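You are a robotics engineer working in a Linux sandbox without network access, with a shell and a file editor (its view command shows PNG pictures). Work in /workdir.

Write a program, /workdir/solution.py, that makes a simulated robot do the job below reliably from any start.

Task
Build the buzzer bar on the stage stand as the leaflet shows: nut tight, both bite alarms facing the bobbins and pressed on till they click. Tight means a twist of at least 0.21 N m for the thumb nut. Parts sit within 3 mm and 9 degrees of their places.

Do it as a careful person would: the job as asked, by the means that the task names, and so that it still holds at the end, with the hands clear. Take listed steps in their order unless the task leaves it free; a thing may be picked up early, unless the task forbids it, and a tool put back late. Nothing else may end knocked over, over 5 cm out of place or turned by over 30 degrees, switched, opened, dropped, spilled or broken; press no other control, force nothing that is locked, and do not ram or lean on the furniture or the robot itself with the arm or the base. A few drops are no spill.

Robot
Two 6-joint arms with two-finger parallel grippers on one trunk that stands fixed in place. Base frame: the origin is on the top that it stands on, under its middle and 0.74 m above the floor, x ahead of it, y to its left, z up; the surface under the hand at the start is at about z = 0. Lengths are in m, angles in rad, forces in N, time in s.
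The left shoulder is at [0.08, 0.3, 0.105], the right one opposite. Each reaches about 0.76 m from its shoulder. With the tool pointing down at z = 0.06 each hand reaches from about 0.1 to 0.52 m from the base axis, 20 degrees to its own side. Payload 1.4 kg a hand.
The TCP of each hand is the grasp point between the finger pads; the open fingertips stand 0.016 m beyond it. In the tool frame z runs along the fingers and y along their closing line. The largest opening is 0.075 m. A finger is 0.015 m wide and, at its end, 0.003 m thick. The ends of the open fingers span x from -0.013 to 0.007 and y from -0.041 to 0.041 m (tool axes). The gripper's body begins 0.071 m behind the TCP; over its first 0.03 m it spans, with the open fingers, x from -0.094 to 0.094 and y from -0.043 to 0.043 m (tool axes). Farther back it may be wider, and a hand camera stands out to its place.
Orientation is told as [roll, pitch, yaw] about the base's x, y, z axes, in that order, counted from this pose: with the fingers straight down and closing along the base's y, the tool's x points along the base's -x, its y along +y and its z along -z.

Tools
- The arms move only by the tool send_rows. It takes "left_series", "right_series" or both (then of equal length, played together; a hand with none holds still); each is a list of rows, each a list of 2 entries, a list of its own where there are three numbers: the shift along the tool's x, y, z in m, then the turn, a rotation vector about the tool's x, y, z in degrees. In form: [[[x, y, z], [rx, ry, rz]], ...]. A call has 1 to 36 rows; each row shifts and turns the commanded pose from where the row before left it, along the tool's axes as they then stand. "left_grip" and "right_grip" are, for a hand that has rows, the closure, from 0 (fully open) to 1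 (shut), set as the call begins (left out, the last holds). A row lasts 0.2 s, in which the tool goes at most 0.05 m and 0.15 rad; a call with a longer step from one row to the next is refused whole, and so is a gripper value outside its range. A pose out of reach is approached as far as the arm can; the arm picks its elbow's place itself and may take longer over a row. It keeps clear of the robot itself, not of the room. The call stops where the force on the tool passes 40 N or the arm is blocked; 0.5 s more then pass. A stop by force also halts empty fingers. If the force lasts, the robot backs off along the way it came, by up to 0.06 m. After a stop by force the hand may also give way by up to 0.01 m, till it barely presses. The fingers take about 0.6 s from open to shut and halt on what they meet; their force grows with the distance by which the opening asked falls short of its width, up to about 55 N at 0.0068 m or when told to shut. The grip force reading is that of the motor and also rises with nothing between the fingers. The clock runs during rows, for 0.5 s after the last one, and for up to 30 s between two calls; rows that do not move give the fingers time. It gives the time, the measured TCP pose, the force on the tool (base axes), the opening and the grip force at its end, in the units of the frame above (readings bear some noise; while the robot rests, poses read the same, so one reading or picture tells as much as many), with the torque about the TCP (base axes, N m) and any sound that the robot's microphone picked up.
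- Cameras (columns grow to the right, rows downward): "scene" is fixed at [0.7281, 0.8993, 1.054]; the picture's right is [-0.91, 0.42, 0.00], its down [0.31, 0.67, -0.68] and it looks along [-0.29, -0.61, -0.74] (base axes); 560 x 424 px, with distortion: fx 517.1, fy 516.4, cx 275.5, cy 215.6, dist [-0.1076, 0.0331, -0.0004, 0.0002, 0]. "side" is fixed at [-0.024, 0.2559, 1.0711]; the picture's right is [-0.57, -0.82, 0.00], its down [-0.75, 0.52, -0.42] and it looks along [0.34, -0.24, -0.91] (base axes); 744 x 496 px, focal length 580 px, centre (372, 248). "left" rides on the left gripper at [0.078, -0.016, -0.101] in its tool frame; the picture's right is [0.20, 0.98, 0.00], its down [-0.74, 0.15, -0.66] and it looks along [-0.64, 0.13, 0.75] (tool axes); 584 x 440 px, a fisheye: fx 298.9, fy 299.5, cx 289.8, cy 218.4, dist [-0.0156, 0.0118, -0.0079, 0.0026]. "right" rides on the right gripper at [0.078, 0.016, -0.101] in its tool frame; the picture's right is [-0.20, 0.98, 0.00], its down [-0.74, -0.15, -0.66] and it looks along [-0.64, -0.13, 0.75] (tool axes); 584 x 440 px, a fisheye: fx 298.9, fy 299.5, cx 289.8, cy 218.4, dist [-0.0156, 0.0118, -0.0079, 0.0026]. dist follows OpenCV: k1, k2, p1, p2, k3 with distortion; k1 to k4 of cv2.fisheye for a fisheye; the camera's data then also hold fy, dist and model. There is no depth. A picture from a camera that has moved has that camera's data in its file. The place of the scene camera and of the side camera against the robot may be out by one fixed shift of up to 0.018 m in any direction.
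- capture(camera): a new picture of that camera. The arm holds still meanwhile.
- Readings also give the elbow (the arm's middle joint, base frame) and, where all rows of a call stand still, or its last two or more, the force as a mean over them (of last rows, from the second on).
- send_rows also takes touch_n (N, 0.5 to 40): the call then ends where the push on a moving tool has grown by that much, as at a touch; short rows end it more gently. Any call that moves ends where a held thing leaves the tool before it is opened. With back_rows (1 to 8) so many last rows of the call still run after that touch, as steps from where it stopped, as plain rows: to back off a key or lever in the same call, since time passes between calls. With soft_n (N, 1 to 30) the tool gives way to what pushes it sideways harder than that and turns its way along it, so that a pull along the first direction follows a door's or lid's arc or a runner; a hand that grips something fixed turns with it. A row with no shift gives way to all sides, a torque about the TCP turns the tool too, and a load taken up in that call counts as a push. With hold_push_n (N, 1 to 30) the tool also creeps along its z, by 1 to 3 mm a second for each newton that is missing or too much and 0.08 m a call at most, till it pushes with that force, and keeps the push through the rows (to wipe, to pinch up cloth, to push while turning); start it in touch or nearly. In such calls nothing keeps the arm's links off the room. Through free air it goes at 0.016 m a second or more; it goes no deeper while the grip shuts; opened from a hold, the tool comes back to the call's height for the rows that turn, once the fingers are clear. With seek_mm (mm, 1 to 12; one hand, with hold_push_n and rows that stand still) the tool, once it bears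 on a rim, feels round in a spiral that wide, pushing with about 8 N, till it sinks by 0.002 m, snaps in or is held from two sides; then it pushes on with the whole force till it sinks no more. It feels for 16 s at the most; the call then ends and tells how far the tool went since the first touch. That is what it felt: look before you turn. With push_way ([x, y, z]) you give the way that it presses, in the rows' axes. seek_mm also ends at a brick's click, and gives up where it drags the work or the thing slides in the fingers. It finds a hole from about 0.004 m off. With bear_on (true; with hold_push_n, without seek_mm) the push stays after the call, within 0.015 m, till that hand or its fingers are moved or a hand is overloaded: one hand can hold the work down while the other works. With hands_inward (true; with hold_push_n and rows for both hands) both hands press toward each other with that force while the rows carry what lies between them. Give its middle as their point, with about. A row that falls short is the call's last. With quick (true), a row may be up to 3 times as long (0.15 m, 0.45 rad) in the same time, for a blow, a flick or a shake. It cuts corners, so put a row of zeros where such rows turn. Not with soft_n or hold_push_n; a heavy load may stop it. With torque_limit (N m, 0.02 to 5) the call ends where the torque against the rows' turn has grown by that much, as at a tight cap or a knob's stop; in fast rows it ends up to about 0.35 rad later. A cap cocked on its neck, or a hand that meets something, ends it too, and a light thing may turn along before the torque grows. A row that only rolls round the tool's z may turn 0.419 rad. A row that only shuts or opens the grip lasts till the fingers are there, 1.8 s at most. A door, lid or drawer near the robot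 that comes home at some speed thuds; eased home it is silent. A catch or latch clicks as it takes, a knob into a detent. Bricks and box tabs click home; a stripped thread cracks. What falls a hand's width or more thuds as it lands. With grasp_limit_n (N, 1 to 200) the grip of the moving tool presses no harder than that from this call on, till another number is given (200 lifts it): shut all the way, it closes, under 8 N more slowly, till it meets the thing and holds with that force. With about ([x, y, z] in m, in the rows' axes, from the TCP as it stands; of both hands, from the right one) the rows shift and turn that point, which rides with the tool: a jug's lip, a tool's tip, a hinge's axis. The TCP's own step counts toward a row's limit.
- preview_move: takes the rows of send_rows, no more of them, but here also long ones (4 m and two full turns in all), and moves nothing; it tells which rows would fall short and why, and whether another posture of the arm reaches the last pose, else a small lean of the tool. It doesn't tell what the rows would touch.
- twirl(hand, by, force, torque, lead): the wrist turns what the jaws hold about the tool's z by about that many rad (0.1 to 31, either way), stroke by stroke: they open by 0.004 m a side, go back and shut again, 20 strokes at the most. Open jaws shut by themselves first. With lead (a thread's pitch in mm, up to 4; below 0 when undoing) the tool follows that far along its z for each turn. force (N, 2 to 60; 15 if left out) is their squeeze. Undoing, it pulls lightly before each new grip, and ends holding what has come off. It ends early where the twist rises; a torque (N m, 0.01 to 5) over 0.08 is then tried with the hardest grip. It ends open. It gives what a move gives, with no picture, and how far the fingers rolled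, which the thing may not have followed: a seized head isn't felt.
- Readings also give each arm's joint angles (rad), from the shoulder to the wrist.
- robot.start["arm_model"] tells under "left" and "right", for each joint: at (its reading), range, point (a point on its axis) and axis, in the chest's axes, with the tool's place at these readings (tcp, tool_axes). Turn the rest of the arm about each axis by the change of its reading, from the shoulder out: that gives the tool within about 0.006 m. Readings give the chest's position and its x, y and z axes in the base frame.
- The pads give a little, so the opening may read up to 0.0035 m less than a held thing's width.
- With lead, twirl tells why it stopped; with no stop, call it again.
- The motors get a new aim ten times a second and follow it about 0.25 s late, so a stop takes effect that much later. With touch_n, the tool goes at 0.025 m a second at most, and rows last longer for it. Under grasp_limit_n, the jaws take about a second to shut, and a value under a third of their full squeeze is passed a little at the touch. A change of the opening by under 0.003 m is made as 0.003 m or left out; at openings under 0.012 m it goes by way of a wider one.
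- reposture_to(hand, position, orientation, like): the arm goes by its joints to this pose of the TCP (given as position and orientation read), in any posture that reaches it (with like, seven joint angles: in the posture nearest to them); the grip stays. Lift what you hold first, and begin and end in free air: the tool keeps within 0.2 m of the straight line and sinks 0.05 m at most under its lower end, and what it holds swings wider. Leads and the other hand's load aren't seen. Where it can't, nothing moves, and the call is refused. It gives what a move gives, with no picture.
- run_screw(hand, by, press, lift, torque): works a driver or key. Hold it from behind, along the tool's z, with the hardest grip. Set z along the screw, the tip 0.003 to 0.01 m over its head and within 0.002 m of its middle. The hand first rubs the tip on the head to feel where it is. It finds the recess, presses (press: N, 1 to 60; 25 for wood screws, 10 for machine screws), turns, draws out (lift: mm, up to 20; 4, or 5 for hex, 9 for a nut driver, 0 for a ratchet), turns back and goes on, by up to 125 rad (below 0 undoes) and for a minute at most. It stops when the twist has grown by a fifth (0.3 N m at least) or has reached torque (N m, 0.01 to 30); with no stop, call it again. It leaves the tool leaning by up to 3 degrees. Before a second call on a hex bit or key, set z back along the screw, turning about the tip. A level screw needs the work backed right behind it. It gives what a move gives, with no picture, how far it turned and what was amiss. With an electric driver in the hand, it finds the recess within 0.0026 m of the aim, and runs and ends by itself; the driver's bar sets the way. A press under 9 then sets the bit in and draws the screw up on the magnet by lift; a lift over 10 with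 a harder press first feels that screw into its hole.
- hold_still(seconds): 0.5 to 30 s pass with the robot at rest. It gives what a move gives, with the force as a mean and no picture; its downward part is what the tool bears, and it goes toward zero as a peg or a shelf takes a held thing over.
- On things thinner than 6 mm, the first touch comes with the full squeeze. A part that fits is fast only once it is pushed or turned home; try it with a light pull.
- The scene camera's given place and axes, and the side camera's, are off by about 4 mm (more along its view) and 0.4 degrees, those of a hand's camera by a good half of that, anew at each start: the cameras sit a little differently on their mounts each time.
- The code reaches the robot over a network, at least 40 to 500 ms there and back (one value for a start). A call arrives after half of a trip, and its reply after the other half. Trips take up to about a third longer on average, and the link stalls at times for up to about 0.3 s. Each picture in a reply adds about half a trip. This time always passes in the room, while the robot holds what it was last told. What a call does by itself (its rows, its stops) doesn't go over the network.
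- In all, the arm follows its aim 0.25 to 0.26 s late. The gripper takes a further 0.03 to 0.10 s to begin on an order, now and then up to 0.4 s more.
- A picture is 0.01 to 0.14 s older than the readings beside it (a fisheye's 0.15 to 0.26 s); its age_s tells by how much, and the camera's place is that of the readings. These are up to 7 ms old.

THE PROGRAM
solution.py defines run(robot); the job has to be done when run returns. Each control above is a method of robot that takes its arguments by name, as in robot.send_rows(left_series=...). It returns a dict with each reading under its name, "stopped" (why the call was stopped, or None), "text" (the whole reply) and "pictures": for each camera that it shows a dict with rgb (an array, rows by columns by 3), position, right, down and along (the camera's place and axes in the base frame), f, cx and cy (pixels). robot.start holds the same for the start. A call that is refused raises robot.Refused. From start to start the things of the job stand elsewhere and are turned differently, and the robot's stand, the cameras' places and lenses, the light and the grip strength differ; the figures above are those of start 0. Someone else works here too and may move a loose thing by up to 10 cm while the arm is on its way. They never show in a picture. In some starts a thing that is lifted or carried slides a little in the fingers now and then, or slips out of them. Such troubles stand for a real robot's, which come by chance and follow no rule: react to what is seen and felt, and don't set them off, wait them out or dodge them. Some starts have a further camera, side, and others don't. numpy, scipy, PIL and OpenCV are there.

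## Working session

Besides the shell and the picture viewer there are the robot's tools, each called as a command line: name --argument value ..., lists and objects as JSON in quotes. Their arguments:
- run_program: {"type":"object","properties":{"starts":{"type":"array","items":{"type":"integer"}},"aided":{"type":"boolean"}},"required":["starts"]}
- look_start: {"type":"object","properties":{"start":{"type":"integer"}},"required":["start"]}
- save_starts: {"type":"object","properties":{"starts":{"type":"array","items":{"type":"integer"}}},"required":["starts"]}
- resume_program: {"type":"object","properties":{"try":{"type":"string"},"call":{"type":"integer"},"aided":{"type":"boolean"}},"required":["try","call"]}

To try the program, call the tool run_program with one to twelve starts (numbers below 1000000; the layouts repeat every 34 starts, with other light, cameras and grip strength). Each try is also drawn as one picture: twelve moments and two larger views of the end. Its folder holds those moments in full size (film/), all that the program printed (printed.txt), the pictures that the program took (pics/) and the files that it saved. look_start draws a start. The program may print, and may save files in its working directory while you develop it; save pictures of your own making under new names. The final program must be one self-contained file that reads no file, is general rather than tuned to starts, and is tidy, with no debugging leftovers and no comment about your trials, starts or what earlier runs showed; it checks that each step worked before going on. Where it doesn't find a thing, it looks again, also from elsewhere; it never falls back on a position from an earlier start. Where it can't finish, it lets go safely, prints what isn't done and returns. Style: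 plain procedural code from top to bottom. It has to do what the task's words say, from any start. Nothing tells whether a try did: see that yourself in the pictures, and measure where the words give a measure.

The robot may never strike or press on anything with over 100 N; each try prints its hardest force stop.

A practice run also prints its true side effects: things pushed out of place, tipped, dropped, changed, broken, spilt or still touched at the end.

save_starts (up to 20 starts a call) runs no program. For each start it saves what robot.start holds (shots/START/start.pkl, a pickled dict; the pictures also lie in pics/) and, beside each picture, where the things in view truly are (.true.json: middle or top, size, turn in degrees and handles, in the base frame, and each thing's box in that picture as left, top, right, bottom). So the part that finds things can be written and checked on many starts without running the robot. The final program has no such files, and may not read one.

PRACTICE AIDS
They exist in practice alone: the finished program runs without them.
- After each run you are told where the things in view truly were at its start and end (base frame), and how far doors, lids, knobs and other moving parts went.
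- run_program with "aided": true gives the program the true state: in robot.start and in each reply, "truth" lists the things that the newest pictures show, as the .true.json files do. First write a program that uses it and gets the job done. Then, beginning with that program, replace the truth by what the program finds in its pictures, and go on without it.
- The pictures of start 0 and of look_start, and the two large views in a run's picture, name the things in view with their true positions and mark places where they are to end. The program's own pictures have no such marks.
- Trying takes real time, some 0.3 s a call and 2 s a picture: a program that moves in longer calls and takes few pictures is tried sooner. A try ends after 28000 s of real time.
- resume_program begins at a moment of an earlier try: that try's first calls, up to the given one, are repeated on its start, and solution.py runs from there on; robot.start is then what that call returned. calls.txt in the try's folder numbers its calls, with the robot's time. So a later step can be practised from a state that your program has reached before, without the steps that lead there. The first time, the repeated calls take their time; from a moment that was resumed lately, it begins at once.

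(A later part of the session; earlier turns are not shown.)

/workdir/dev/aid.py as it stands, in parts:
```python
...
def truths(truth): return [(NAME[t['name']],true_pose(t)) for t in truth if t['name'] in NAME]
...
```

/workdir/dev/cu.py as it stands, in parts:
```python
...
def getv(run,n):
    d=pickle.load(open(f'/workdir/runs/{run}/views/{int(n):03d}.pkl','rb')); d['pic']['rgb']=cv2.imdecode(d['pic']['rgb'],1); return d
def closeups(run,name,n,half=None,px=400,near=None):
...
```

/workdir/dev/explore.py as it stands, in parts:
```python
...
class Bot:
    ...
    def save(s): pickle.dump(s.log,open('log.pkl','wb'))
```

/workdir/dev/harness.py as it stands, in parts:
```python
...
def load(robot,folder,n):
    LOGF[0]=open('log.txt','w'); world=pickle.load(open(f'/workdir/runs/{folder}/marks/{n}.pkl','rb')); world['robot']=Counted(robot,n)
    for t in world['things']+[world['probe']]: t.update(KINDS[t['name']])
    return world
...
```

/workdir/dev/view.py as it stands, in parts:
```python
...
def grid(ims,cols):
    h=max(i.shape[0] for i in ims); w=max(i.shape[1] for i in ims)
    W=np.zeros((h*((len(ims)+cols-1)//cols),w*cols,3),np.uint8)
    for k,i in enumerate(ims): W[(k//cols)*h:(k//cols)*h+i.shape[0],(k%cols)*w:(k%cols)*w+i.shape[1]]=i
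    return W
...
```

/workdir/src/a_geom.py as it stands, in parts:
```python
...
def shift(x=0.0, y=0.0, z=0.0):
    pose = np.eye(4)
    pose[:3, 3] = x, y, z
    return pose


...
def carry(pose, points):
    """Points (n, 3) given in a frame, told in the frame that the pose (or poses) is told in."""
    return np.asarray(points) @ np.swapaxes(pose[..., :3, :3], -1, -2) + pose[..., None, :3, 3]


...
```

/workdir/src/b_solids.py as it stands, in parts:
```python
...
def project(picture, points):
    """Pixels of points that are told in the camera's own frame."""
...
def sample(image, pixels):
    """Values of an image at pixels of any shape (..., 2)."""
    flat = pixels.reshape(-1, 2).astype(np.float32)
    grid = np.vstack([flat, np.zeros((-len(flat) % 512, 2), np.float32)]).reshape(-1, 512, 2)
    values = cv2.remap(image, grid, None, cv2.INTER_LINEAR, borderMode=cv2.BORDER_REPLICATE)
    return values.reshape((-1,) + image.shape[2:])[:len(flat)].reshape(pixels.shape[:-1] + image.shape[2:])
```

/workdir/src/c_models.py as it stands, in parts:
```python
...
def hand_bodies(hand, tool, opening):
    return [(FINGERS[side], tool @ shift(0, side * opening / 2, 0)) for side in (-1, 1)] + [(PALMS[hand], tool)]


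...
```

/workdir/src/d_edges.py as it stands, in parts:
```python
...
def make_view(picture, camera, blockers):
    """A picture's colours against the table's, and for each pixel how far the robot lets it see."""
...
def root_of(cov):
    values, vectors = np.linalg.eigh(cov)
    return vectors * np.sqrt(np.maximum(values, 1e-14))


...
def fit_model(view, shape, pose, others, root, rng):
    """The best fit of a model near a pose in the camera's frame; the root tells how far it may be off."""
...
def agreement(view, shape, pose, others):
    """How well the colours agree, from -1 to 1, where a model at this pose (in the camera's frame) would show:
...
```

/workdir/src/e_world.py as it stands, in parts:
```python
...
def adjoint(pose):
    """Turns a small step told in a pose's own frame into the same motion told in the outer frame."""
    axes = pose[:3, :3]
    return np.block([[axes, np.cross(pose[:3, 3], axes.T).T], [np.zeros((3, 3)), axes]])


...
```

```bash
cd /workdir; cat src/l_work.py; cat dev/harness.py dev/core.py dev/cu.py dev/lg.sh
```

```text
# ---------------------------------------------------------------- picking up and putting down

SQUEEZE = 35


def rename_twin(world, thing, pose):
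    """Takes a twin of a thing's pose as its pose."""
    put(world, thing, pose, np.zeros(6), pose, twist_of(world, thing))


def aim_error(arm, tool):
    step = to_step(inv(tool_of(arm)) @ tool)
    return np.linalg.norm(step[:3]) + 0.03 * np.linalg.norm(step[3:])


def attach(world, arm, thing, grip):
    """Notes that a thing is in a hand, where the closing fingers have centred it and, as far as they can, squared it."""
    tool = tool_of(arm)
    follows = adjoint(inv(tool)) @ (twist_of(world, thing) - arm_twist(world, arm, tool_of))
    off = to_step(inv(tool) @ thing["pose"] @ grip["pose"]) * [1, 0, 1, 0, 1, 0]
    spread = np.r_[np.array([0.8, 0.4, 0.6]) * MM, np.array([1.0, 1.5, 1.5]) * DEG] + grip["askew"] * np.array([0.005] * 3 + [0.6, 0.2, 0.6])
    put(world, thing, from_step(off) @ inv(grip["pose"]), spread, shift(0, 0, 0.008), follows, arm["hand"])
    arm.update(load=thing, grip=grip, held=arm["opening"])


def lose(world, arm):
    """Notes that the thing in a hand has left it for somewhere below."""
    thing = arm["load"]
    pose = pose_of(world, thing)
    put(world, thing, level(*pose[:2, 3], 0, yaw_of(pose)), np.r_[[0.005] * 2, 0.0002, 0.005, 0.005, 0.2], shift(*pose[:2, 3]))
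    thing.update(sure=False, sights=0)
    arm["load"] = None
    LOG("LOST", thing["name"])


def holding(world, arm):
    if arm["load"] and arm["opening"] < 0.6 * arm["held"]:
        lose(world, arm)
    return arm["load"] is not None


def look_at_load(world, arm, play=1.0):
    """Looks how a thing sits in the hand, where it may have slid. Tells whether it was seen there."""
    thing = arm["load"]
    if not holding(world, arm):
        return False
    loosen(world, thing, *play_of(thing, play))
    look(world, arm)
    return just_seen(world, thing)


def pick_up(world, thing, hold):
    """Takes a thing from the table, checking its place on the way. Tells whether it is lifted in the hand."""
    arm, grip = hold["arm"], hold["grip"]
    rename_twin(world, thing, hold["pose"])
    planned = thing["pose"] @ grip["pose"]
    LOG("PICK", thing["name"], arm["hand"], hold["cost"], hold["opening"], grip["askew"], to_step(grip["pose"]), planned[:3, 3])
    if not go(world, arm, joints_to(arm, backed(planned, STAND_OFF))[0], min(hold["opening"], OPEN)):
        return False
    for distance in (0.016, 0.006):
        look(world, arm)
        tool = thing["pose"] @ grip["pose"]
        change = to_step(inv(planned) @ tool)
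        if not just_seen(world, thing):
            thing.update(sights=min(thing["sights"], 1))
        if not just_seen(world, thing) or np.linalg.norm(change[:3]) > 0.008 or np.linalg.norm(change[3:]) > 0.2:
            LOG("pick: not there", change)
            return False
        if not glide(world, arm, backed(tool, distance), 1.0, 0.008):
            return False
    for trim in (0.8, 0.6, 0.6):
        if trim == 0.8 or aim_error(arm, tool) > 0.0012:
            glide(world, arm, tool, trim)
    LOG("at grip", to_step(inv(tool) @ tool_of(arm)) * 1000, world["reply"][arm["hand"] + "_ft_force"])
    if aim_error(arm, tool) < 0.004:
        send(world, arm, [], 0.0, grasp_limit_n=SQUEEZE)
        LOG("closed", arm["opening"] * 1000, grip["width"] * 1000, world["reply"][arm["hand"] + "_finger_force"])
        if -0.0045 - 0.02 * grip["askew"] < arm["opening"] - grip["width"] < 0.004 + 0.02 * grip["askew"] and arm["opening"] > 0.001:
            attach(world, arm, thing, grip)
            look(world, arm)
            glide(world, arm, lifted(tool, LIFT))
            return holding(world, arm)
    let_go(world, arm, hold["opening"])
    loosen(world, thing, *play_of(thing, 3))
    return False


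def let_go(world, arm, opening):
    """Opens a hand and draws it back."""
    tool = tool_of(arm)
    send(world, arm, [], min(opening, OPEN))
    arm["load"] = None
    return glide(world, arm, backed(tool, STAND_OFF), pace=0.008, rest=2)


def anywhere(world, arm):
    """A way to leave the thing in a hand on the table, as near as can be."""
    thing = arm["load"]
    places = np.vstack([free_places(world, thing, rest) for rest in range(thing["steady"])])
    now = pose_of(world, thing)
    turn = np.array([np.linalg.norm(to_step(inv(now) @ place)[3:]) for place in places])
    for k in np.argsort(np.linalg.norm(places[:, :2, 3] - now[:2, 3], axis=1) + 0.1 * turn)[:150]:
        hold = holds(world, thing, places[k], LIFT)[0]
        if hold["cost"] < 0.6:
            return hold
    return None


def put_down(world, arm, place=None):
    """Sets the thing in a hand on the table, at a given pose if it can. Tells whether the hand is empty."""
    thing = arm["load"]
    for attempt in range(4):
        hold = holds(world, thing, place, LIFT)[0] if place is not None and not attempt else None
        hold = hold if hold and hold["cost"] < np.inf else anywhere(world, arm)
        LOG("PUT", thing["name"], hold and hold["pose"][:3, 3])
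        if hold and go(world, arm, joints_to(arm, lifted(hold["pose"], LIFT) @ inv(thing["pose"]))[0]):
            look_at_load(world, arm)
        elif holding(world, arm):
            continue
        if not holding(world, arm):
            return True
        tool = hold["pose"] @ inv(thing["pose"])
        if joints_to(arm, tool)[1] > 0 and glide(world, arm, lifted(tool, 0.006), 1.0):
            glide(world, arm, lifted(tool, -0.0015), 0.8, 0.003)
            if not holding(world, arm):
                return True
            pose = pose_of(world, thing)
            rest = np.argmax([rest[2, :3] @ hold["pose"][2, :3] for rest in thing["rests"][:thing["steady"]]])
            flat = pose @ inv(thing["rests"][rest])
            LOG("down", to_step(inv(hold["pose"]) @ pose) * 1000, world["reply"][arm["hand"] + "_ft_force"])
            lay(world, thing, rest, [*flat[:2, 3], yaw_of(flat)], twist_of(world, thing), pose[:3, 3] + UP, 0.002)
            let_go(world, arm, hold["opening"])
            look(world, arm)
            thing["sights"] = thing["sights"] if just_seen(world, thing) else 0
            return True
    return False


# ---------------------------------------------------------------- fitting a part on its post

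def seat_of(world, step):
    return step["on"]["pose"] @ shift(*step["at"])


def off_seat(world, step, thing):
    """The shift and turn from a part's seat to the part."""
    return to_step(inv(seat_of(world, step)) @ pose_of(world, thing))


def tool_over(world, step, thing, height, wiggle=np.zeros(6)):
    return seat_of(world, step) @ shift(0, 0, height) @ from_step(wiggle) @ inv(thing["pose"])


def line_up(world, arm, step):
    """Brings the hole of the part in a hand just over the end of its post."""
    thing, top = arm["load"], step["top"]
    for height, play in ((0.007, 1.0), (0.003, 0.3)):
        if not look_at_load(world, arm, play) or not glide(world, arm, tool_over(world, step, thing, top + height), 1.0, rest=2):
            return False
        LOG("lined", off_seat(world, step, thing) * 1000)
    if not look_at_load(world, arm, 0.1):
        return False
    for _ in range(5):
        glide(world, arm, tool_over(world, step, thing, top + 0.0015), 0.6)
        off = off_seat(world, step, thing)
        LOG("lined", off * 1000)
        if np.hypot(*off[:2]) < 0.0007:
            break
    return True


def lower(world, arm, step, heights, most):
    """Lowers a part through heights over its seat till it lags by the most allowed. Tells how high it got."""
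    thing = arm["load"]
    for height in heights:
        moved_on = glide(world, arm, tool_over(world, step, thing, height), pace=0.0025, rest=0)
        if not holding(world, arm):
            return np.inf
        off = off_seat(world, step, thing)
        LOG("lower", height * 1000, off * 1000, world["reply"][arm["hand"] + "_ft_force"], world["reply"].get("sound"))
        if not moved_on or off[2] - height > most:
            break
    return off[2]


def slide_on(world, arm, step):
    """Slides the part in a hand down its post, and wiggles it where it sticks. Tells how high over its seat it ends."""
    thing, height = arm["load"], step["top"] + 0.0015
    for attempt in range(3):
        height = lower(world, arm, step, np.r_[np.arange(height - 0.005, step["stop"], -0.004), step["stop"] - 0.002], 0.003)
        if height < step["stop"] + 0.0025 or height == np.inf:
            break
        for a in np.arange(9) * math.pi / 4:
            wiggle = np.r_[math.cos(a) * 0.001, math.sin(a) * 0.001, 0, 0, 0, math.sin(2 * a) * 0.035] * (1 + attempt / 2) * (a < 6)
            glide(world, arm, tool_over(world, step, thing, height - 0.003, wiggle), rest=0)
            if not holding(world, arm):
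                return np.inf
            LOG("wiggle", off_seat(world, step, thing) * 1000, world["reply"][arm["hand"] + "_ft_force"])
            if off_seat(world, step, thing)[2] < height - 0.002:
                break
        height = off_seat(world, step, thing)[2]
    return height


def note_seated(world, step, thing, height=0.0):
    spread = np.r_[np.array([0.3, 0.3, 0.7]) * MM, np.array([4.0 if thing["name"] == "bar" else 1.5, 1.5, 2.0]) * DEG]
    pose = seat_of(world, step) @ shift(0, 0, height)
    put(world, thing, pose, spread, pose, twist_of(world, step["on"]))
    thing["seat"] = step


def fit_on(world, arm, step):
    """Puts the part in a hand on its post and lets go. Tells whether it got there; if not, the hand may still hold it."""
    thing = arm["load"]
    hold = holds(world, thing, seat_of(world, step), step["top"] + HOVER)[0]
    LOG("FIT", thing["name"], hold["cost"])
    if hold["cost"] == np.inf:
        return False
    twin = inv(hold["pose"]) @ seat_of(world, step)
    follows = adjoint(inv(tool_of(arm))) @ (twist_of(world, thing) - arm_twist(world, arm, tool_of))
    put(world, thing, thing["pose"] @ twin, np.zeros(6), np.eye(4), follows, arm["hand"])
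    for part in world["things"]:
        if part["seat"]:
            loosen(world, part, *play_of(part, 0.5))
    if not go(world, arm, joints_to(arm, tool_over(world, step, thing, step["top"] + HOVER))[0]):
        return False
    for attempt in range(3):
        if not line_up(world, arm, step):
            return False
        MARK(world, "lined")
        height = slide_on(world, arm, step)
        if height < step["stop"] + 0.003 and ("alarm" not in thing["name"] or press_home(world, arm, step)):
            note_seated(world, step, thing, step["stop"] * (thing["name"] == "nut"))
            let_go(world, arm, hold["opening"])
            look(world, arm)
            LOG("SEATED", thing["name"], off_seat(world, step, thing) * 1000)
            return True
        if not holding(world, arm):
            return False
        glide(world, arm, tool_over(world, step, thing, step["top"] + HOVER), rest=2)
    return False


def press_home(world, arm, step):
    thing = arm["load"]
    send(world, arm, [], 0.0, grasp_limit_n=200)
    for depth in np.arange(0.002, 0.016, 0.0025):
        glide(world, arm, tool_over(world, step, thing, -depth), rest=2)
        LOG("press", depth, off_seat(world, step, thing) * 1000, world["reply"][arm["hand"] + "_ft_force"])
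        if "click" in world["reply"]["text"]:
            break
    glide(world, arm, tool_over(world, step, thing, 0))
    return True


# ---------------------------------------------------------------- tightening the nut

NUT_OPENING = 0.046
FIRM = 0.4


def nut_stroke(world, step):
    """The arm, and its tool poses told from the nut's seat, for the longest clockwise stroke with little lean."""
    offers, yaws = [], np.arange(44, -44, -1) * 0.14
    for arm in world["arms"].values():
        scene = scene_for(world, arm, [step["part"]], other_arm=False)
        for grip in GRIPS["nut"]:
            tools = seat_of(world, step) @ shift(0, 0, 0.003) @ rot_z(yaws) @ grip["pose"]
            q, margin = joints_to(arm, tools)
            free = np.flatnonzero((margin > 0.1) & (room(arm, q, scene, NUT_OPENING) > 0.001))
            for run in np.split(free, np.flatnonzero(np.diff(free) > 1) + 1):
                run = run[np.cumsum(joints_to(arm, lifted(tools[run], 0.025))[1] > 0.05) > 0][:23]
                offers.append((len(run) - 40 * grip["effort"], arm, inv(seat_of(world, step)) @ tools[run]))
    return max(offers, key=lambda offer: offer[0])[1:]


def sweep(world, arm, tools, **more):
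    return send(world, arm, tool_at(arm["hand"], joints_to(arm, tools)[0]), **more)


def wring(world, arm, step, start):
    """Turns the nut on by small steps till it resists firmly. Tells the greatest twist that was read."""
    most = 0.0
    for angle in np.arange(1, 21) * 0.03:
        sweep(world, arm, (seat_of(world, step) @ rot_z(-angle) @ start)[None], rest=3)
        lever = tool_of(arm)[:3, 3] - seat_of(world, step)[:3, 3]
        twist = world["reply"][arm["hand"] + "_ft_torque"][2] + np.cross(lever, world["reply"][arm["hand"] + "_ft_force"])[2]
        most = max(most, twist)
        LOG("wring", angle, yaw_of(tool_of(arm) @ inv(seat_of(world, step) @ start)), twist, arm["opening"], world["reply"][arm["hand"] + "_finger_force"])
    return most


def tighten(world, step):
    """Turns the nut down stroke by stroke. Tells whether it ends on the bar with a firm twist."""
    nut, (arm, tools) = step["part"], nut_stroke(world, step)
    LOG("STROKE", arm["hand"], len(tools), tilt_of(tools[0] @ DOWN) / DEG)
    make_way(world, arm, seat_of(world, step) @ tools[::5])
    if not go(world, arm, joints_to(arm, lifted(seat_of(world, step) @ tools[0], 0.025))[0], NUT_OPENING):
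        return False
    look(world, arm)
    glide(world, arm, seat_of(world, step) @ tools[0])
    snug = tight = False
    for stroke in range(40):
        send(world, arm, [], 0.0, grasp_limit_n=200)
        if snug:
            MARK(world, "snug")
            snug = tight = wring(world, arm, step, tools[0]) > FIRM
        else:
            snug = not sweep(world, arm, seat_of(world, step) @ tools[1:], torque_limit=0.25)
        here = np.argmin([aim_error(arm, tool) for tool in seat_of(world, step) @ tools])
        LOG("turned", stroke, here, world["reply"][arm["hand"] + "_ft_force"], world["reply"][arm["hand"] + "_ft_torque"])
        send(world, arm, [arm["aim"]] * 3 + list(tool_at(arm["hand"], joints_to(arm, seat_of(world, step) @ tools[here::-1])[0])), NUT_OPENING)
        loosen(world, nut, np.array([0, 0, 0.0007, 0, 0, 0]), nut["pose"])
        nut["pose"] = nut["pose"] @ shift(0, 0, -0.00125 * 0.14 * here / (2 * math.pi))
        if snug or stroke % 5 == 4:
            loosen(world, named(world, "bar")[0], *play_of(named(world, "bar")[0], 5))
            look(world, arm)
            LOG("NUT", off_seat(world, step, nut) * 1000)
        if tight:
            break
    glide(world, arm, lifted(seat_of(world, step) @ tools[0], 0.025))
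    return tight and off_seat(world, step, nut)[2] < 0.002


# ---------------------------------------------------------------- the job

def loose_parts(world):
    return [thing for thing in world["things"] if thing["name"] in GRIPS and not thing["seat"] and not thing["holder"]]


def carry_out(world, thing, plan, step):
    """Does one planned move. Tells whether it seated the part."""
    take, leave, seating = plan
    arm = take["arm"]
    make_way(world, arm, [hold["pose"] @ hold["grip"]["pose"] for hold in (take, leave)])
    if pick_up(world, thing, take) and seating and fit_on(world, arm, step):
        return True
    if holding(world, arm):
        put_down(world, arm, None if seating else leave["pose"])
    return False


def move_aside(world, thing, steps):
    step = next(step for step in steps if step["part"] is thing)
    for _ in range(3):
        if not survey(world, [thing], 20):
            return False
        before = thing["pose"][:2, 3]
        plan = plan_for(world, thing, step["nominal"], step["top"] + HOVER, aside=True)
        if plan is None:
            return False
        carry_out(world, thing, plan, step)
        if np.linalg.norm(thing["pose"][:2, 3] - plan[1]["pose"][:2, 3]) < 0.02:
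            return True
    return False


def unblock(world, thing, step, steps):
    """Moves aside the loose part that is most in the way of taking a thing or of seating it."""
    stuck = np.isinf(costs_of(holds(world, thing, thing["pose"], LIFT)).min())
    pose, rise = (thing["pose"], LIFT) if stuck else (step["nominal"], step["top"] + HOVER)
    offers = []
    for other in loose_parts(world):
        if other is not thing and other["pose"] is not None and np.linalg.norm(other["pose"][:2, 3] - pose[:2, 3]) < 0.22:
            apart = np.linalg.norm(other["pose"][:2, 3] - pose[:2, 3])
            without = dict(world, things=[t for t in world["things"] if t is not other])
            offers.append((min(costs_of(holds(without, thing, pose, rise, not stuck)).min(), 5) + apart, other))
    return any(move_aside(world, other, steps) for _, other in sorted(offers, key=lambda offer: offer[0])[:2])


def assign_parts(world):
    """The leaflet's steps with the parts that they take, of a pair each to the nearer side."""
    stand, leaflet = named(world, "stand")[0], named(world, "leaflet")[0]
    if (inv(stand["pose"]) @ leaflet["pose"])[1, 3] < 0:
        rename_twin(world, stand, stand["pose"] @ rot_z(math.pi))
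    steps = []
    for name, on, at, top, stop in STEPS:
        free = [thing for thing in named(world, name) if not any(thing is step["part"] for step in steps)]
        part = min(free, key=lambda thing: 0 if thing["pose"] is None else (inv(stand["pose"]) @ thing["pose"])[0, 3])
        at = np.array(at) * MM
        steps.append(dict(part=part, on=stand if on is None else steps[on]["part"], at=at, top=top * MM,
                          stop=stop * MM, nominal=(stand["pose"] if on is None else steps[on]["nominal"]) @ shift(*at)))
    return steps


def clear_site(world, steps):
    """Moves aside the parts that the growing set would hem in, or that would be in the way of its building."""
    for number, step in enumerate(steps[1:], 1):
        thing = step["part"]
        built = [(earlier["part"]["shape"], earlier["nominal"], 0.0) for earlier in steps[:number]]
        if thing["sure"] and np.linalg.norm(thing["pose"][:2, 3] - steps[0]["nominal"][:2, 3]) < 0.25:
            now, later = (costs_of(holds(world, thing, thing["pose"], LIFT, more=more)).min() for more in ((), built))
            in_way = gaps(thing["shape"], thing["pose"][None], hulls(built))[0] < 0.012
            LOG("site", thing["name"], now, later, in_way)
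            if (in_way or later > min(now + 0.7, 3)) and not move_aside(world, thing, steps):
                unblock(world, thing, step, steps)
                move_aside(world, thing, steps)


def do_step(world, step, steps):
    thing = step["part"]
    for _ in range(10):
        if not survey(world, [thing], 30):
            return False
        plan = plan_for(world, thing, seat_of(world, step), step["top"] + HOVER)
        if plan is None:
            LOG("no plan", thing["name"])
            if not unblock(world, thing, step, steps):
                return False
        elif carry_out(world, thing, plan, step):
            return thing["name"] != "nut" or tighten(world, step)
        if thing["holder"]:
            return False
    return False


def get_ready(world):
    for arm in world["arms"].values():
        rise(world, arm)
    for arm in world["arms"].values():
        look(world, arm)
    survey(world, world["things"], 12)
    return survey(world, [thing for thing in world["things"] if thing["name"] != "peg block"], 30)
# dev only: logging, checkpoints, comparison with the truth
import sys,os; sys.path.insert(0,'/workdir/dev')
import core
from core import *
from aid import truths,NAME
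class Counted:
    def __init__(s,robot,n=0): s.r=robot; s.n=n; s.start=robot.start; s.Refused=robot.Refused; s.truth=None
    def __getattr__(s,k):
        f=getattr(s.r,k)
        def g(**a):
            s.n+=1; r=f(**a); s.truth=r.get('truth') or s.truth
            new={k:v for k,v in r.items() if not k.startswith(('left','right','chest')) and k not in('t','text','stopped','pictures','truth','taken') and not k.startswith('stopped')}
            if new: LOG('EXTRA',s.n,new)
            return r
        return g
LAST={}
def logview(world,view):
    arm=view['arm']; C=camera_of(arm); os.makedirs('views',exist_ok=True); R=world['robot']
    S=[(t['name'],pose_of(world,t),t['sure'],t['last']==world['looks']) for t in world['things'] if t['pose'] is not None]
    pic=dict(view['picture']); pic['rgb']=cv2.imencode('.png',pic['rgb'])[1]
    pickle.dump(dict(pic=pic,C=C,things=S,truth=R.truth,n=R.n,t=world['reply'].get('t'),hand=arm['hand'],tool=tool_of(arm),opening=arm['opening']),open(f"views/{world['looks']:03d}.pkl",'wb'))
    if R.truth:
        for t in world['things']:
            if t['seat'] and t['last']==world['looks'] and t is [x['part'] for x in world['steps'] if x['part']['seat']][-1]:
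                c=[x for x in R.truth if NAME.get(x['name'])==t['name']]
                if c:
                    x=min(c,key=lambda x:np.linalg.norm(x['centre']-t['pose'][:3,3])); LOG('   ON',t['name'],x['centre'],x['yaw'],x['tilt'],x['foot_top_z'],'est z',t['pose'][2,3]*1000)
    if R.truth and arm['load']:
        t=arm['load']; T=truths(R.truth); P=pose_of(world,t)
        ref=[x for x in named(world,'bar') if x is not t and x['seat']]
        c=[Q for n,Q in T if n==t['name']]
        if c:
            mid=[t['shape']['centre']]; Q=min(c,key=lambda Q:np.linalg.norm(Q[:3,3]-P[:3,3])); d=carry(P,mid)[0]-carry(Q,mid)[0]
            B=[Q for n,Q in T if n=='bar']; m=[KINDS['bar']['shape']['centre']]
            e=d-(carry(ref[0]['pose'],m)[0]-carry(B[0],m)[0]) if ref and B else d*np.nan
            LOG('   TRUTH',t['name'],'abs',d*1e3,'rel',e*1e3,'tilt',round(tilt_of(P)/DEG,1),round(tilt_of(Q)/DEG,1),'dyaw',round(wrap(yaw_of(P)-yaw_of(Q))/DEG,1))
def mark(world,name):
    R=world['robot']; os.makedirs('marks',exist_ok=True); LOG('MARK',name,R.n,world['reply'].get('t'))
    strip=lambda t:{k:t.pop(k) for k in list(t) if k in('shape','rests') or isinstance(k,tuple)}
    kept=[strip(t) for t in world['things']+[world['probe']]]
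    pickle.dump(dict(world,robot=None,reply={k:v for k,v in world['reply'].items() if k!='pictures'}),open(f'marks/{R.n}.pkl','wb'))
    for t,k in zip(world['things']+[world['probe']],kept): t.update(k)
core.LOGVIEW=logview; core.MARK=mark
def begin(robot):
    LOGF[0]=open('log.txt','w'); return new_world(Counted(robot))
def load(robot,folder,n):
    LOGF[0]=open('log.txt','w'); world=pickle.load(open(f'/workdir/runs/{folder}/marks/{n}.pkl','rb')); world['robot']=Counted(robot,n)
    for t in world['things']+[world['probe']]: t.update(KINDS[t['name']])
    return world
def job(world,upto=99):
    if 'steps' not in world:
        LOG('READY',get_ready(world)); world['steps']=assign_parts(world); mark(world,'ready')
    if not world.get('cleared'):
        clear_site(world,world['steps']); world['cleared']=True
    for k,step in enumerate(world['steps'][:upto]):
        if step['part']['seat']: continue
        mark(world,f'step {k} {step["part"]["name"]}')
        if not do_step(world,step,world['steps']): print('failed',k); LOG('FAILED',k); return
    mark(world,'end')
import glob as _g,pickle,sys,time,json
LOGF=[None]
def _fmt(a):
    if isinstance(a,dict) and 'share' in a: return '{'+' '.join(f'{k[:3]}={a[k]:.2f}' for k in('share','agreement','colour','seen') if k in a)+f" len={a['length']:.0f} step={np.linalg.norm(a['step']):.1f}"+'}'
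    if isinstance(a,(float,np.floating)): return f'{a:.3f}'
    return str(a)
def LOG(*a):
    if LOGF[0]: print(*map(_fmt,a),file=LOGF[0],flush=True)
for _f in sorted(_g.glob('/workdir/src/[a-x]_*.py')): exec(compile(open(_f).read(),_f,'exec'))
np.set_printoptions(precision=3,suppress=True,linewidth=170)
def LOGVIEW(world,view): pass
def MARK(world,name): pass
# close-ups: cu.py run name view... [-h half] [-n px] [-p plain]
import sys; sys.path.insert(0,'/workdir/dev')
from harness import *
import view as V, hand0
def getv(run,n):
    d=pickle.load(open(f'/workdir/runs/{run}/views/{int(n):03d}.pkl','rb')); d['pic']['rgb']=cv2.imdecode(d['pic']['rgb'],1); return d
def closeups(run,name,n,half=None,px=400,near=None):
    d=getv(run,n); p=d['pic']; Ci=inv(d['C'])
    T=[(nm,Ci@P) for nm,P,_,_ in d['things']]
    at=d['tool'][:3,3] if near is None else np.array(near)
    P=min((P for nm,P,_,_ in d['things'] if nm==name),key=lambda P:np.linalg.norm(P[:3,3]-at)); sh=KINDS[name]['shape']
    im,warp=hand0.closeup(p,carry(Ci@P,[sh['centre']])[0],half or sh['size']*1.3,px,up=d['C'][2,:3])
    plain=im.copy(); H=[(s,Ci@Q) for s,Q in hand_bodies(d['hand'],d['tool'],d['opening'])]
    for nm,Q in T:
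        if nm!='leaflet': hand0.draw(im,p,KINDS[nm]['shape'],Q,[(KINDS[m]['shape'],R) for m,R in T if R is not Q],warp,(0,255,0) if nm==name else (255,0,255))
    cv2.putText(plain,str(n),(4,14),0,0.5,(255,255,0))
    return plain,im
if __name__=='__main__':
    a=sys.argv[1:]; o={}
    while a[-2:-1] and a[-2].startswith('-'): o[a[-2]]=float(a[-1]); a=a[:-2]
    R=[closeups(a[0],a[1],n,o.get('-h'),int(o.get('-n',400))) for n in a[2:]]
    V.save(V.grid([r[0] for r in R]+[r[1] for r in R],len(R)))
#!/bin/bash
# short log of a run
grep -v '^   seen\|^   vague\|^look\|^found\|^lined\|^lower\|^wring\|^turned\|TRUTH\|^   shifted\|^at grip\|^site\|^   ON\|^wiggle\|taken\|^closed\|^down\|^press' /workdir/runs/$1/log.txt | sed 's/^\(PICK [a-z ]* [0-9.]*\) .*\(\[[^[]*\]\)$/\1 \2/' | uniq -c | sed 's/^ *1 //' | cut -c1-${2:-90}
```

```bash
cd /workdir; cat dev/aid.py; ls runs; ls runs/014_start0 runs/014_start0/marks; ls runs/014_start0/views | wc -l; dev/lg.sh 014_start1 | head -120
```

```text
# helpers that use the practice truth
from core import *
NAME={'buzzer bar':'bar','bobbin arm':'arm','snag ears':'ears','red bobbin':'red bobbin','blue bobbin':'blue bobbin','thumb nut':'nut','red bite alarm':'red alarm','blue bite alarm':'blue alarm','peg block':'peg block','leaflet':'leaflet'}
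def true_pose(t):
    k=NAME[t['name']]; m=KINDS[k]['shape']
    if k=='leaflet': return level(*t['centre'][:2],0,t['yaw']*DEG)
    P=shift(*t['centre'])@rot_z(t['yaw']*DEG)@rot_x(t['tilt']*DEG)@shift(*-m['centre'])
    if t['tilt']==0 and t['foot_top_z'][0]<0.001: P[2,3]=0
    return P
def truths(truth): return [(NAME[t['name']],true_pose(t)) for t in truth if t['name'] in NAME]
def layout(s):
    from data import start_truth
    out=[]
    for n,P in truths(start_truth(s%34)):
        if not any(n==m and np.linalg.norm(P[:3,3]-Q[:3,3])<0.01 for m,Q in out): out.append((n,P))
    return out
003_start0
004_start0
005_start18
006_start18
007_start104
007_start105
007_start107
007_start111
007_start112
007_start114
007_start115
007_start116
007_start129
007_start132
007_start133
007_start134
008_start0
009_start0
010_start0
011_start0
012_start0
013_start0
014_start0
014_start1
014_start18
014_start2
runs/014_start0:
calls.txt
film
film.png
log.txt
marks
pics
printed.txt
solution.py
views

runs/014_start0/marks:
124.pkl
147.pkl
165.pkl
205.pkl
22.pkl
245.pkl
301.pkl
339.pkl
370.pkl
42.pkl
53.pkl
70.pkl
85
READY True
MARK ready 60 115.200
PICK red alarm right 0.286 [0.388 0.081 0.019]
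PUT red alarm [ 0.195 -0.057  0.   ]
MARK step 0 bar 79 164.600
PICK bar left 0.040 [0.263 0.034 0.018]
FIT bar 0.404
MARK lined 98 195.400
SEATED bar [  0.087   0.115   0.532  93.831 -17.703  -3.427]
MARK step 1 nut 109 207.900
PICK nut left 0.135 [0.501 0.01  0.018]
FIT nut 0.274
MARK lined 126 228.100
SEATED nut [ 0.085 -0.08   7.65   7.882  4.039  0.006]
STROKE right 20 10.000
NUT [ 0.131 -0.017  4.731  3.222 -2.836 -0.001]
NUT [ 0.125  0.019  2.345  2.966 -7.799 -0.011]
EXTRA 181 {'stopped in row 9 (right hand)': 'the torque grew by the amount asked; the comm
HALT stopped in row 9 (right hand): the torque grew by the amount asked; the commanded pos
NUT [ 0.142  0.029  0.074  2.934 -9.973 -0.014]
MARK snug 184 422.700
NUT [  0.127   0.038   0.06    1.64  -10.643  -0.02 ]
MARK step 2 arm 207 455.600
PICK arm left 0.075 [0.127 0.103 0.018]
FIT arm 0.286
MARK lined 225 481.200
MARK lined 263 513.800
MARK lined 301 546.300
PUT arm [0.319 0.177 0.   ]
PICK arm left 0.046 [0.312 0.176 0.018]
FIT arm 0.343
MARK lined 356 601.000
MARK lined 394 633.900
MARK lined 432 666.400
PUT arm [0.399 0.172 0.   ]
PICK arm left 0.047 [0.393 0.171 0.018]
FIT arm 0.333
MARK lined 488 722.000
SEATED arm [ 0.138  0.124  0.763 21.716 24.485 -7.24 ]
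MARK step 3 arm 509 741.600
PICK arm right 0.488 [ 0.459 -0.056  0.018]
FIT arm 0.415
MARK lined 532 772.700
SEATED arm [ -0.017   0.263   0.062  26.776 -34.76   -7.719]
MARK step 4 ears 543 784.500
PICK ears left 0.049 [0.543 0.214 0.068]
FIT ears 0.095
MARK lined 566 814.600
SEATED ears [ -0.058   0.071   1.518 -79.075  -0.244   1.159]
MARK step 5 ears 575 824.100
      9 PICK ears right 0.046 [ 0.519 -0.213  0.067]
FIT ears 0.093
MARK lined 592 850.900
SEATED ears [ -0.084   0.232   1.07  -16.048   2.764   0.043]
MARK step 6 red alarm 601 860.800
PICK red alarm left 0.062 [ 0.2   -0.059  0.055]
FIT red alarm 0.118
MARK lined 620 890.700
EXTRA 627 {'heard': 'snap'}
SEATED red alarm [ -0.043   0.466   2.857  13.509   5.319 -13.147]
MARK step 7 blue alarm 635 909.000
PICK blue alarm right 0.086 [ 0.224 -0.203  0.02 ]
PUT blue alarm [ 0.257 -0.207  0.   ]
PICK blue alarm left 0.035 [ 0.256 -0.205  0.042]
FIT blue alarm 0.265
MARK lined 673 976.100
EXTRA 684 {'heard': 'snap'}
SEATED blue alarm [-0.052  0.229  2.293 20.259  6.156  0.983]
MARK step 8 red bobbin 688 993.400
PICK red bobbin left 0.055 [0.303 0.361 0.02 ]
FIT red bobbin 0.308
MARK lined 704 1018.000
SEATED red bobbin [ -0.479  -0.069  -1.143  33.64  -26.538   0.04 ]
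MARK step 9 blue bobbin 723 1036.200
PICK blue bobbin right 0.065 [ 0.206 -0.148  0.02 ]
FIT blue bobbin 0.357
PUT blue bobbin [ 0.254 -0.191  0.   ]
PICK blue bobbin right 0.064 [ 0.255 -0.191  0.02 ]
FIT blue bobbin 0.403
PUT blue bobbin [ 0.316 -0.21   0.   ]
PICK blue bobbin right 0.064 [ 0.316 -0.211  0.02 ]
FIT blue bobbin 0.342
PUT blue bobbin [ 0.312 -0.187  0.   ]
PICK blue bobbin right 0.077 [ 0.313 -0.188  0.02 ]
FIT blue bobbin 0.333
PUT blue bobbin [ 0.22  -0.178  0.   ]
PICK blue bobbin right 0.069 [ 0.218 -0.177  0.02 ]
FIT blue bobbin 0.333
PUT blue bobbin [ 0.201 -0.038  0.   ]
PICK blue bobbin right 0.048 [ 0.202 -0.04   0.02 ]
FIT blue bobbin 0.290
MARK lined 837 1236.100
SEATED blue bobbin [ -0.994  -0.446  -2.316  22.116  19.789 -14.518]
MARK end 846 1245.800
```

View /workdir/start0/pics/000_side.png

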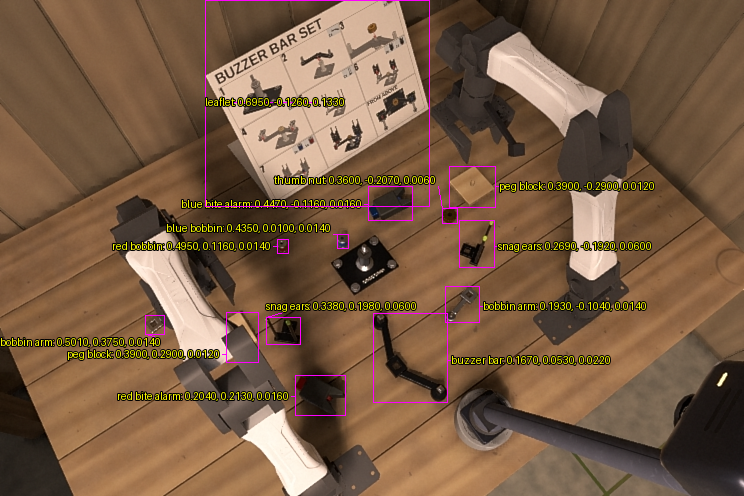

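```bash
cd /workdir; cat > dev/bias.py <<'EOF'
# free fits on saved views against the filter's poses; also negatives
import sys; sys.path.insert(0,'/workdir/dev')
from harness import *
from cu import getv
import glob
def prep(run,n):
    d=getv(run,n); C=d['C']
    v=make_view(d['pic'],C,hand_bodies(d['hand'],d['tool'],d['opening']))
    return d,v
def one(job):
    run,n=job
    d,v=prep(run,n); C=d['C']; Ci=inv(C); out=[]; rng=np.random.default_rng(0)
    T=truths(d['truth']) if d['truth'] else []
    for nm,P,sure,seen in d['things']:
        if not sure or nm in('leaflet','peg block'): continue
        sh=KINDS[nm]['shape']; L=Ci@P; mid=carry(L,[sh['centre']])[0]; dist=np.linalg.norm(mid)
        if dist>0.3 or mid[2]<0.5*dist: continue
        at=carry(L,sh['at'][::7]); px=project(d['pic'],at); part=(sample(v['free'],px)>np.linalg.norm(at,axis=1)).mean()
        if part<0.4: continue
        others=[(KINDS[m]['shape'],Ci@Q) for m,Q,s,_ in d['things'] if Q is not P and s]
        u=mid/dist; cov=np.diag([0.001**2]*3+[(1.5*DEG)**2]*3); cov[:3,:3]+=np.outer(u,u)*(0.03*dist)**2
        lever=adjoint(shift(*mid-L[:3,3])); 
        f=fit_model(v,sh,L,others,root_of(lever@cov@lever.T),rng)
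        if not f: continue
        a,c=agreement(v,sh,f['pose'],others)
        m2=carry(f['pose'],[sh['centre']])[0]
        held=np.linalg.norm(carry(P,[sh['centre']])[0]-d['tool'][:3,3])<0.06 and d['opening']<0.043 and P[2,3]>0.004
        table=P[2,3]<0.002
        out.append(dict(run=run,n=n,name=nm,dist=dist,part=part,held=held,table=table,scale=np.linalg.norm(m2)/dist-1,share=f['share'],agr=a,col=c,length=f['length'],seen=f['seen']))
    return out
if __name__=='__main__':
    from multiprocessing import Pool
    jobs=[(r,int(f[-7:-4])) for r in sys.argv[1:] for f in sorted(glob.glob(f'/workdir/runs/{r}/views/*.pkl'))]
    R=sum(Pool(2).map(one,jobs,4),[]); pickle.dump(R,open('/workdir/dev/bias.pkl','wb'))
    for nm in KINDS:
        for lab,sel in(('table near',lambda r:r['table'] and r['dist']<0.19),('table far',lambda r:r['table'] and r['dist']>=0.19),('held',lambda r:r['held']),('seated',lambda r:not r['held'] and not r['table'])):
            S=[r for r in R if r['name']==nm and sel(r)]
            if S:
                g=lambda k:np.array([r[k] for r in S])
                print(f"{nm:12s}{lab:11s} n={len(S):3d} scale% {100*np.median(g('scale')):5.1f} sd {100*g('scale').std():4.1f} share",np.percentile(g('share'),[2,10,50]).round(2),'agr',np.percentile(g('agr'),[2,10,50]).round(2))
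EOF
time python3 dev/bias.py 014_start0 014_start1 014_start18 014_start2
```

```text
stand       table near  n= 40 scale%   0.0 sd  0.2 share [0.63 0.71 0.84] agr [0.26 0.49 0.76]
stand       table far   n=117 scale%  -0.1 sd  0.3 share [0.69 0.76 0.86] agr [0.2  0.39 0.75]
bar         table near  n= 14 scale%   0.1 sd  1.0 share [0.57 0.62 0.74] agr [0.3  0.46 0.73]
bar         table far   n= 13 scale%  -0.2 sd  1.6 share [0.64 0.66 0.8 ] agr [0.01 0.3  0.65]
bar         held        n= 17 scale%  -0.0 sd  0.3 share [0.64 0.64 0.76] agr [0.51 0.53 0.71]
bar         seated      n=113 scale%   0.2 sd  1.0 share [0.73 0.78 0.85] agr [0.11 0.26 0.72]
ears        table near  n= 15 scale%  -0.1 sd  0.3 share [0.78 0.81 0.9 ] agr [0.36 0.61 0.84]
ears        table far   n= 68 scale%   0.2 sd  0.3 share [0.85 0.87 0.9 ] agr [0.5  0.69 0.82]
ears        held        n= 12 scale%  -0.1 sd  0.9 share [0.78 0.88 0.93] agr [0.35 0.56 0.71]
ears        seated      n= 43 scale%  -0.0 sd  0.5 share [0.86 0.89 0.95] agr [0.45 0.62 0.74]
red alarm   table near  n=  6 scale%  -0.3 sd  0.3 share [0.78 0.8  0.85] agr [0.53 0.54 0.62]
red alarm   table far   n= 13 scale%   0.5 sd  0.3 share [0.84 0.85 0.87] agr [0.65 0.66 0.69]
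red alarm   held        n=  5 scale%   0.0 sd  0.2 share [0.62 0.67 0.87] agr [0.41 0.48 0.64]
red alarm   seated      n= 62 scale%  -0.1 sd  0.6 share [0.6  0.61 0.73] agr [0.39 0.44 0.63]
blue alarm  table near  n=  4 scale%  -0.0 sd  0.2 share [0.83 0.84 0.86] agr [0.38 0.42 0.56]
blue alarm  held        n= 10 scale%  -0.4 sd  0.5 share [0.68 0.68 0.73] agr [0.38 0.49 0.53]
blue alarm  seated      n= 37 scale%  -0.2 sd  0.3 share [0.65 0.73 0.82] agr [0.44 0.61 0.87]
nut         table near  n= 14 scale%   1.1 sd  0.8 share [0.84 0.86 0.93] agr [-0.09  0.9   0.95]
nut         table far   n= 20 scale%   1.0 sd  0.5 share [0.86 0.9  0.93] agr [0.19 0.88 0.95]
nut         held        n=  9 scale%   1.0 sd  0.6 share [0.87 0.9  0.91] agr [0.93 0.93 0.98]
nut         seated      n=102 scale%   1.2 sd  0.9 share [0.79 0.85 0.91] agr [0.54 0.71 0.94]
red bobbin  table near  n=  6 scale%   0.8 sd  0.7 share [0.76 0.78 0.81] agr [0.66 0.67 0.78]
red bobbin  table far   n= 20 scale%   1.4 sd  1.0 share [0.72 0.73 0.78] agr [0.3  0.32 0.44]
red bobbin  held        n=  4 scale%  -0.3 sd  0.5 share [0.9  0.9  0.91] agr [0.56 0.58 0.63]
red bobbin  seated      n=  9 scale%   0.9 sd  0.7 share [0.8  0.8  0.89] agr [0.27 0.32 0.79]
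blue bobbin table near  n= 29 scale%  -0.3 sd  1.9 share [0.69 0.7  0.77] agr [-0.1   0.06  0.84]
blue bobbin table far   n= 51 scale%  -0.5 sd  1.6 share [0.64 0.71 0.79] agr [0.32 0.45 0.78]
blue bobbin held        n= 14 scale%   0.1 sd  2.3 share [0.59 0.61 0.79] agr [-0.57 -0.53  0.67]
arm         table near  n= 40 scale%   0.5 sd  2.4 share [0.34 0.36 0.6 ] agr [0.36 0.41 0.56]
arm         table far   n= 44 scale%   1.1 sd  2.3 share [0.41 0.49 0.61] agr [-0.21  0.26  0.65]
arm         held        n= 53 scale%   0.5 sd  2.5 share [0.5  0.52 0.59] agr [0.33 0.37 0.4 ]
arm         seated      n= 42 scale%  -0.3 sd  1.5 share [0.49 0.58 0.72] agr [-0.22 -0.05  0.25]
real	0m24.263s
user	0m45.521s
sys	0m2.140s
```

```bash
cd /workdir; python3 - <<'EOF'
import pickle
R=pickle.load(open('dev/bias.pkl','rb'))
for r in R:
    if r['name']=='arm' and r['dist']<0.17: print(r['run'][4:],r['n'],'H' if r['held'] else 'T' if r['table'] else 'S',f"{r['dist']:.2f} {100*r['scale']:.1f} {r['share']:.2f}",end=' | ')
EOF
```

```text
start0 31 T 0.15 0.8 0.78 | start0 32 T 0.13 1.4 0.67 | start0 33 T 0.12 1.0 0.68 | start0 34 H 0.12 0.1 0.52 | start0 35 H 0.12 -0.1 0.54 | start0 36 H 0.12 -0.2 0.54 | start0 37 H 0.12 -0.0 0.52 | start0 38 H 0.12 1.0 0.54 | start0 39 H 0.12 0.2 0.53 | start0 40 H 0.12 -0.3 0.52 | start0 41 H 0.12 0.4 0.53 | start0 42 H 0.12 0.9 0.52 | start0 43 H 0.12 -1.0 0.50 | start0 44 T 0.15 -0.6 0.59 | start0 45 T 0.15 -0.5 0.64 | start0 46 T 0.13 -1.0 0.60 | start0 47 T 0.12 0.5 0.59 | start0 48 H 0.12 0.6 0.50 | start0 49 H 0.12 0.3 0.53 | start0 50 H 0.12 0.3 0.48 | start0 51 H 0.12 -0.0 0.50 | start0 52 H 0.12 0.2 0.52 | start0 53 H 0.12 0.3 0.53 | start0 54 S 0.15 -0.7 0.59 | start0 55 T 0.14 -1.1 0.39 | start0 60 T 0.14 -0.5 0.37 | start0 61 T 0.12 6.6 0.38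 | start0 63 T 0.14 -0.5 0.40 | start0 64 T 0.12 -0.3 0.33 | start0 66 T 0.14 -0.2 0.36 | start0 67 T 0.13 2.8 0.41 | start0 69 T 0.14 -0.2 0.37 | start0 70 T 0.12 7.1 0.37 | start0 78 T 0.14 0.1 0.82 | start0 79 T 0.14 -0.0 0.36 | start0 80 T 0.13 8.7 0.35 | start0 82 T 0.14 -0.2 0.37 | start0 83 T 0.12 7.4 0.35 | start1 7 T 0.17 3.6 0.78 | start1 25 T 0.16 -1.7 0.74 | start1 55 T 0.15 3.1 0.52 | start1 56 T 0.13 2.8 0.53 | start1 57 T 0.12 2.2 0.51 | start1 58 H 0.12 0.7 0.59 | start1 59 H 0.12 0.6 0.61 | start1 60 H 0.12 0.3 0.60 | start1 61 H 0.12 0.1 0.60 | start1 62 H 0.12 1.0 0.61 | start1 63 H 0.12 0.3 0.61 | start1 64 H 0.12 -0.1 0.58 | start1 65 H 0.12 0.1 0.62 | start1 66 H 0.12 0.4 0.63 | start1 67 H 0.12 -0.3 0.63 | start1 68 T 0.15 0.7 0.63 | start1 69 T 0.15 1.0 0.60 | start1 70 T 0.13 1.2 0.62 | start1 71 T 0.12 2.1 0.63 | start1 72 H 0.12 0.6 0.59 | start1 73 H 0.12 0.2 0.58 | start1 74 H 0.12 1.2 0.60 | start1 75 H 0.12 0.8 0.57 | start1 76 H 0.12 0.5 0.58 | start1 77 H 0.12 0.6 0.59 | start1 78 H 0.12 0.6 0.59 | start1 79 H 0.12 0.9 0.60 | start1 80 H 0.12 1.2 0.61 | start1 81 H 0.12 0.1 0.62 | start1 82 T 0.15 0.7 0.62 | start1 83 T 0.15 0.6 0.60 | start1 84 T 0.13 1.8 0.62 | start1 85 T 0.12 1.9 0.59 | start1 86 H 0.12 0.7 0.58 | start1 87 H 0.12 0.7 0.56 | start1 88 H 0.12 0.9 0.59 | start1 89 S 0.15 0.3 0.66 | start1 90 T 0.17 -0.0 0.77 | start1 92 T 0.15 -1.3 0.75 | start1 93 T 0.13 -0.5 0.75 | start1 94 T 0.11 0.3 0.68 | start1 95 H 0.12 -0.2 0.67 | start1 96 H 0.12 -0.3 0.69 | start1 97 H 0.12 -0.2 0.70 | start1 98 S 0.16 1.0 0.74 | start1 116 S 0.16 -1.6 0.72 | start1 117 S 0.15 -1.2 0.72 | start1 118 S 0.15 -0.6 0.69 | start1 119 S 0.17 -0.0 0.75 | start1 128 S 0.15 -1.3 0.76 | start1 129 S 0.14 -0.8 0.77 | start1 130 S 0.14 -0.5 0.78 | start1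 131 S 0.16 -0.0 0.80 | start1 139 S 0.15 -1.5 0.63 | start1 142 H 0.16 9.2 0.91 | start1 148 H 0.17 8.9 0.90 | start1 154 H 0.17 9.8 0.90 | start1 160 H 0.17 7.2 0.86 | start1 166 H 0.17 6.9 0.87 | start1 169 S 0.12 -1.6 0.40 | 
```

```bash
cd /workdir; python3 - <<'EOF'
import sys; sys.path.insert(0,'dev')
from cu import *
R=[closeups(r,'arm',n,0.05,400) for r,n in (('014_start0',33),('014_start0',37),('014_start0',61),('014_start1',57))]
V.save(V.grid([r[0] for r in R]+[r[1] for r in R],4))
EOF
```

```text
(no output)
```

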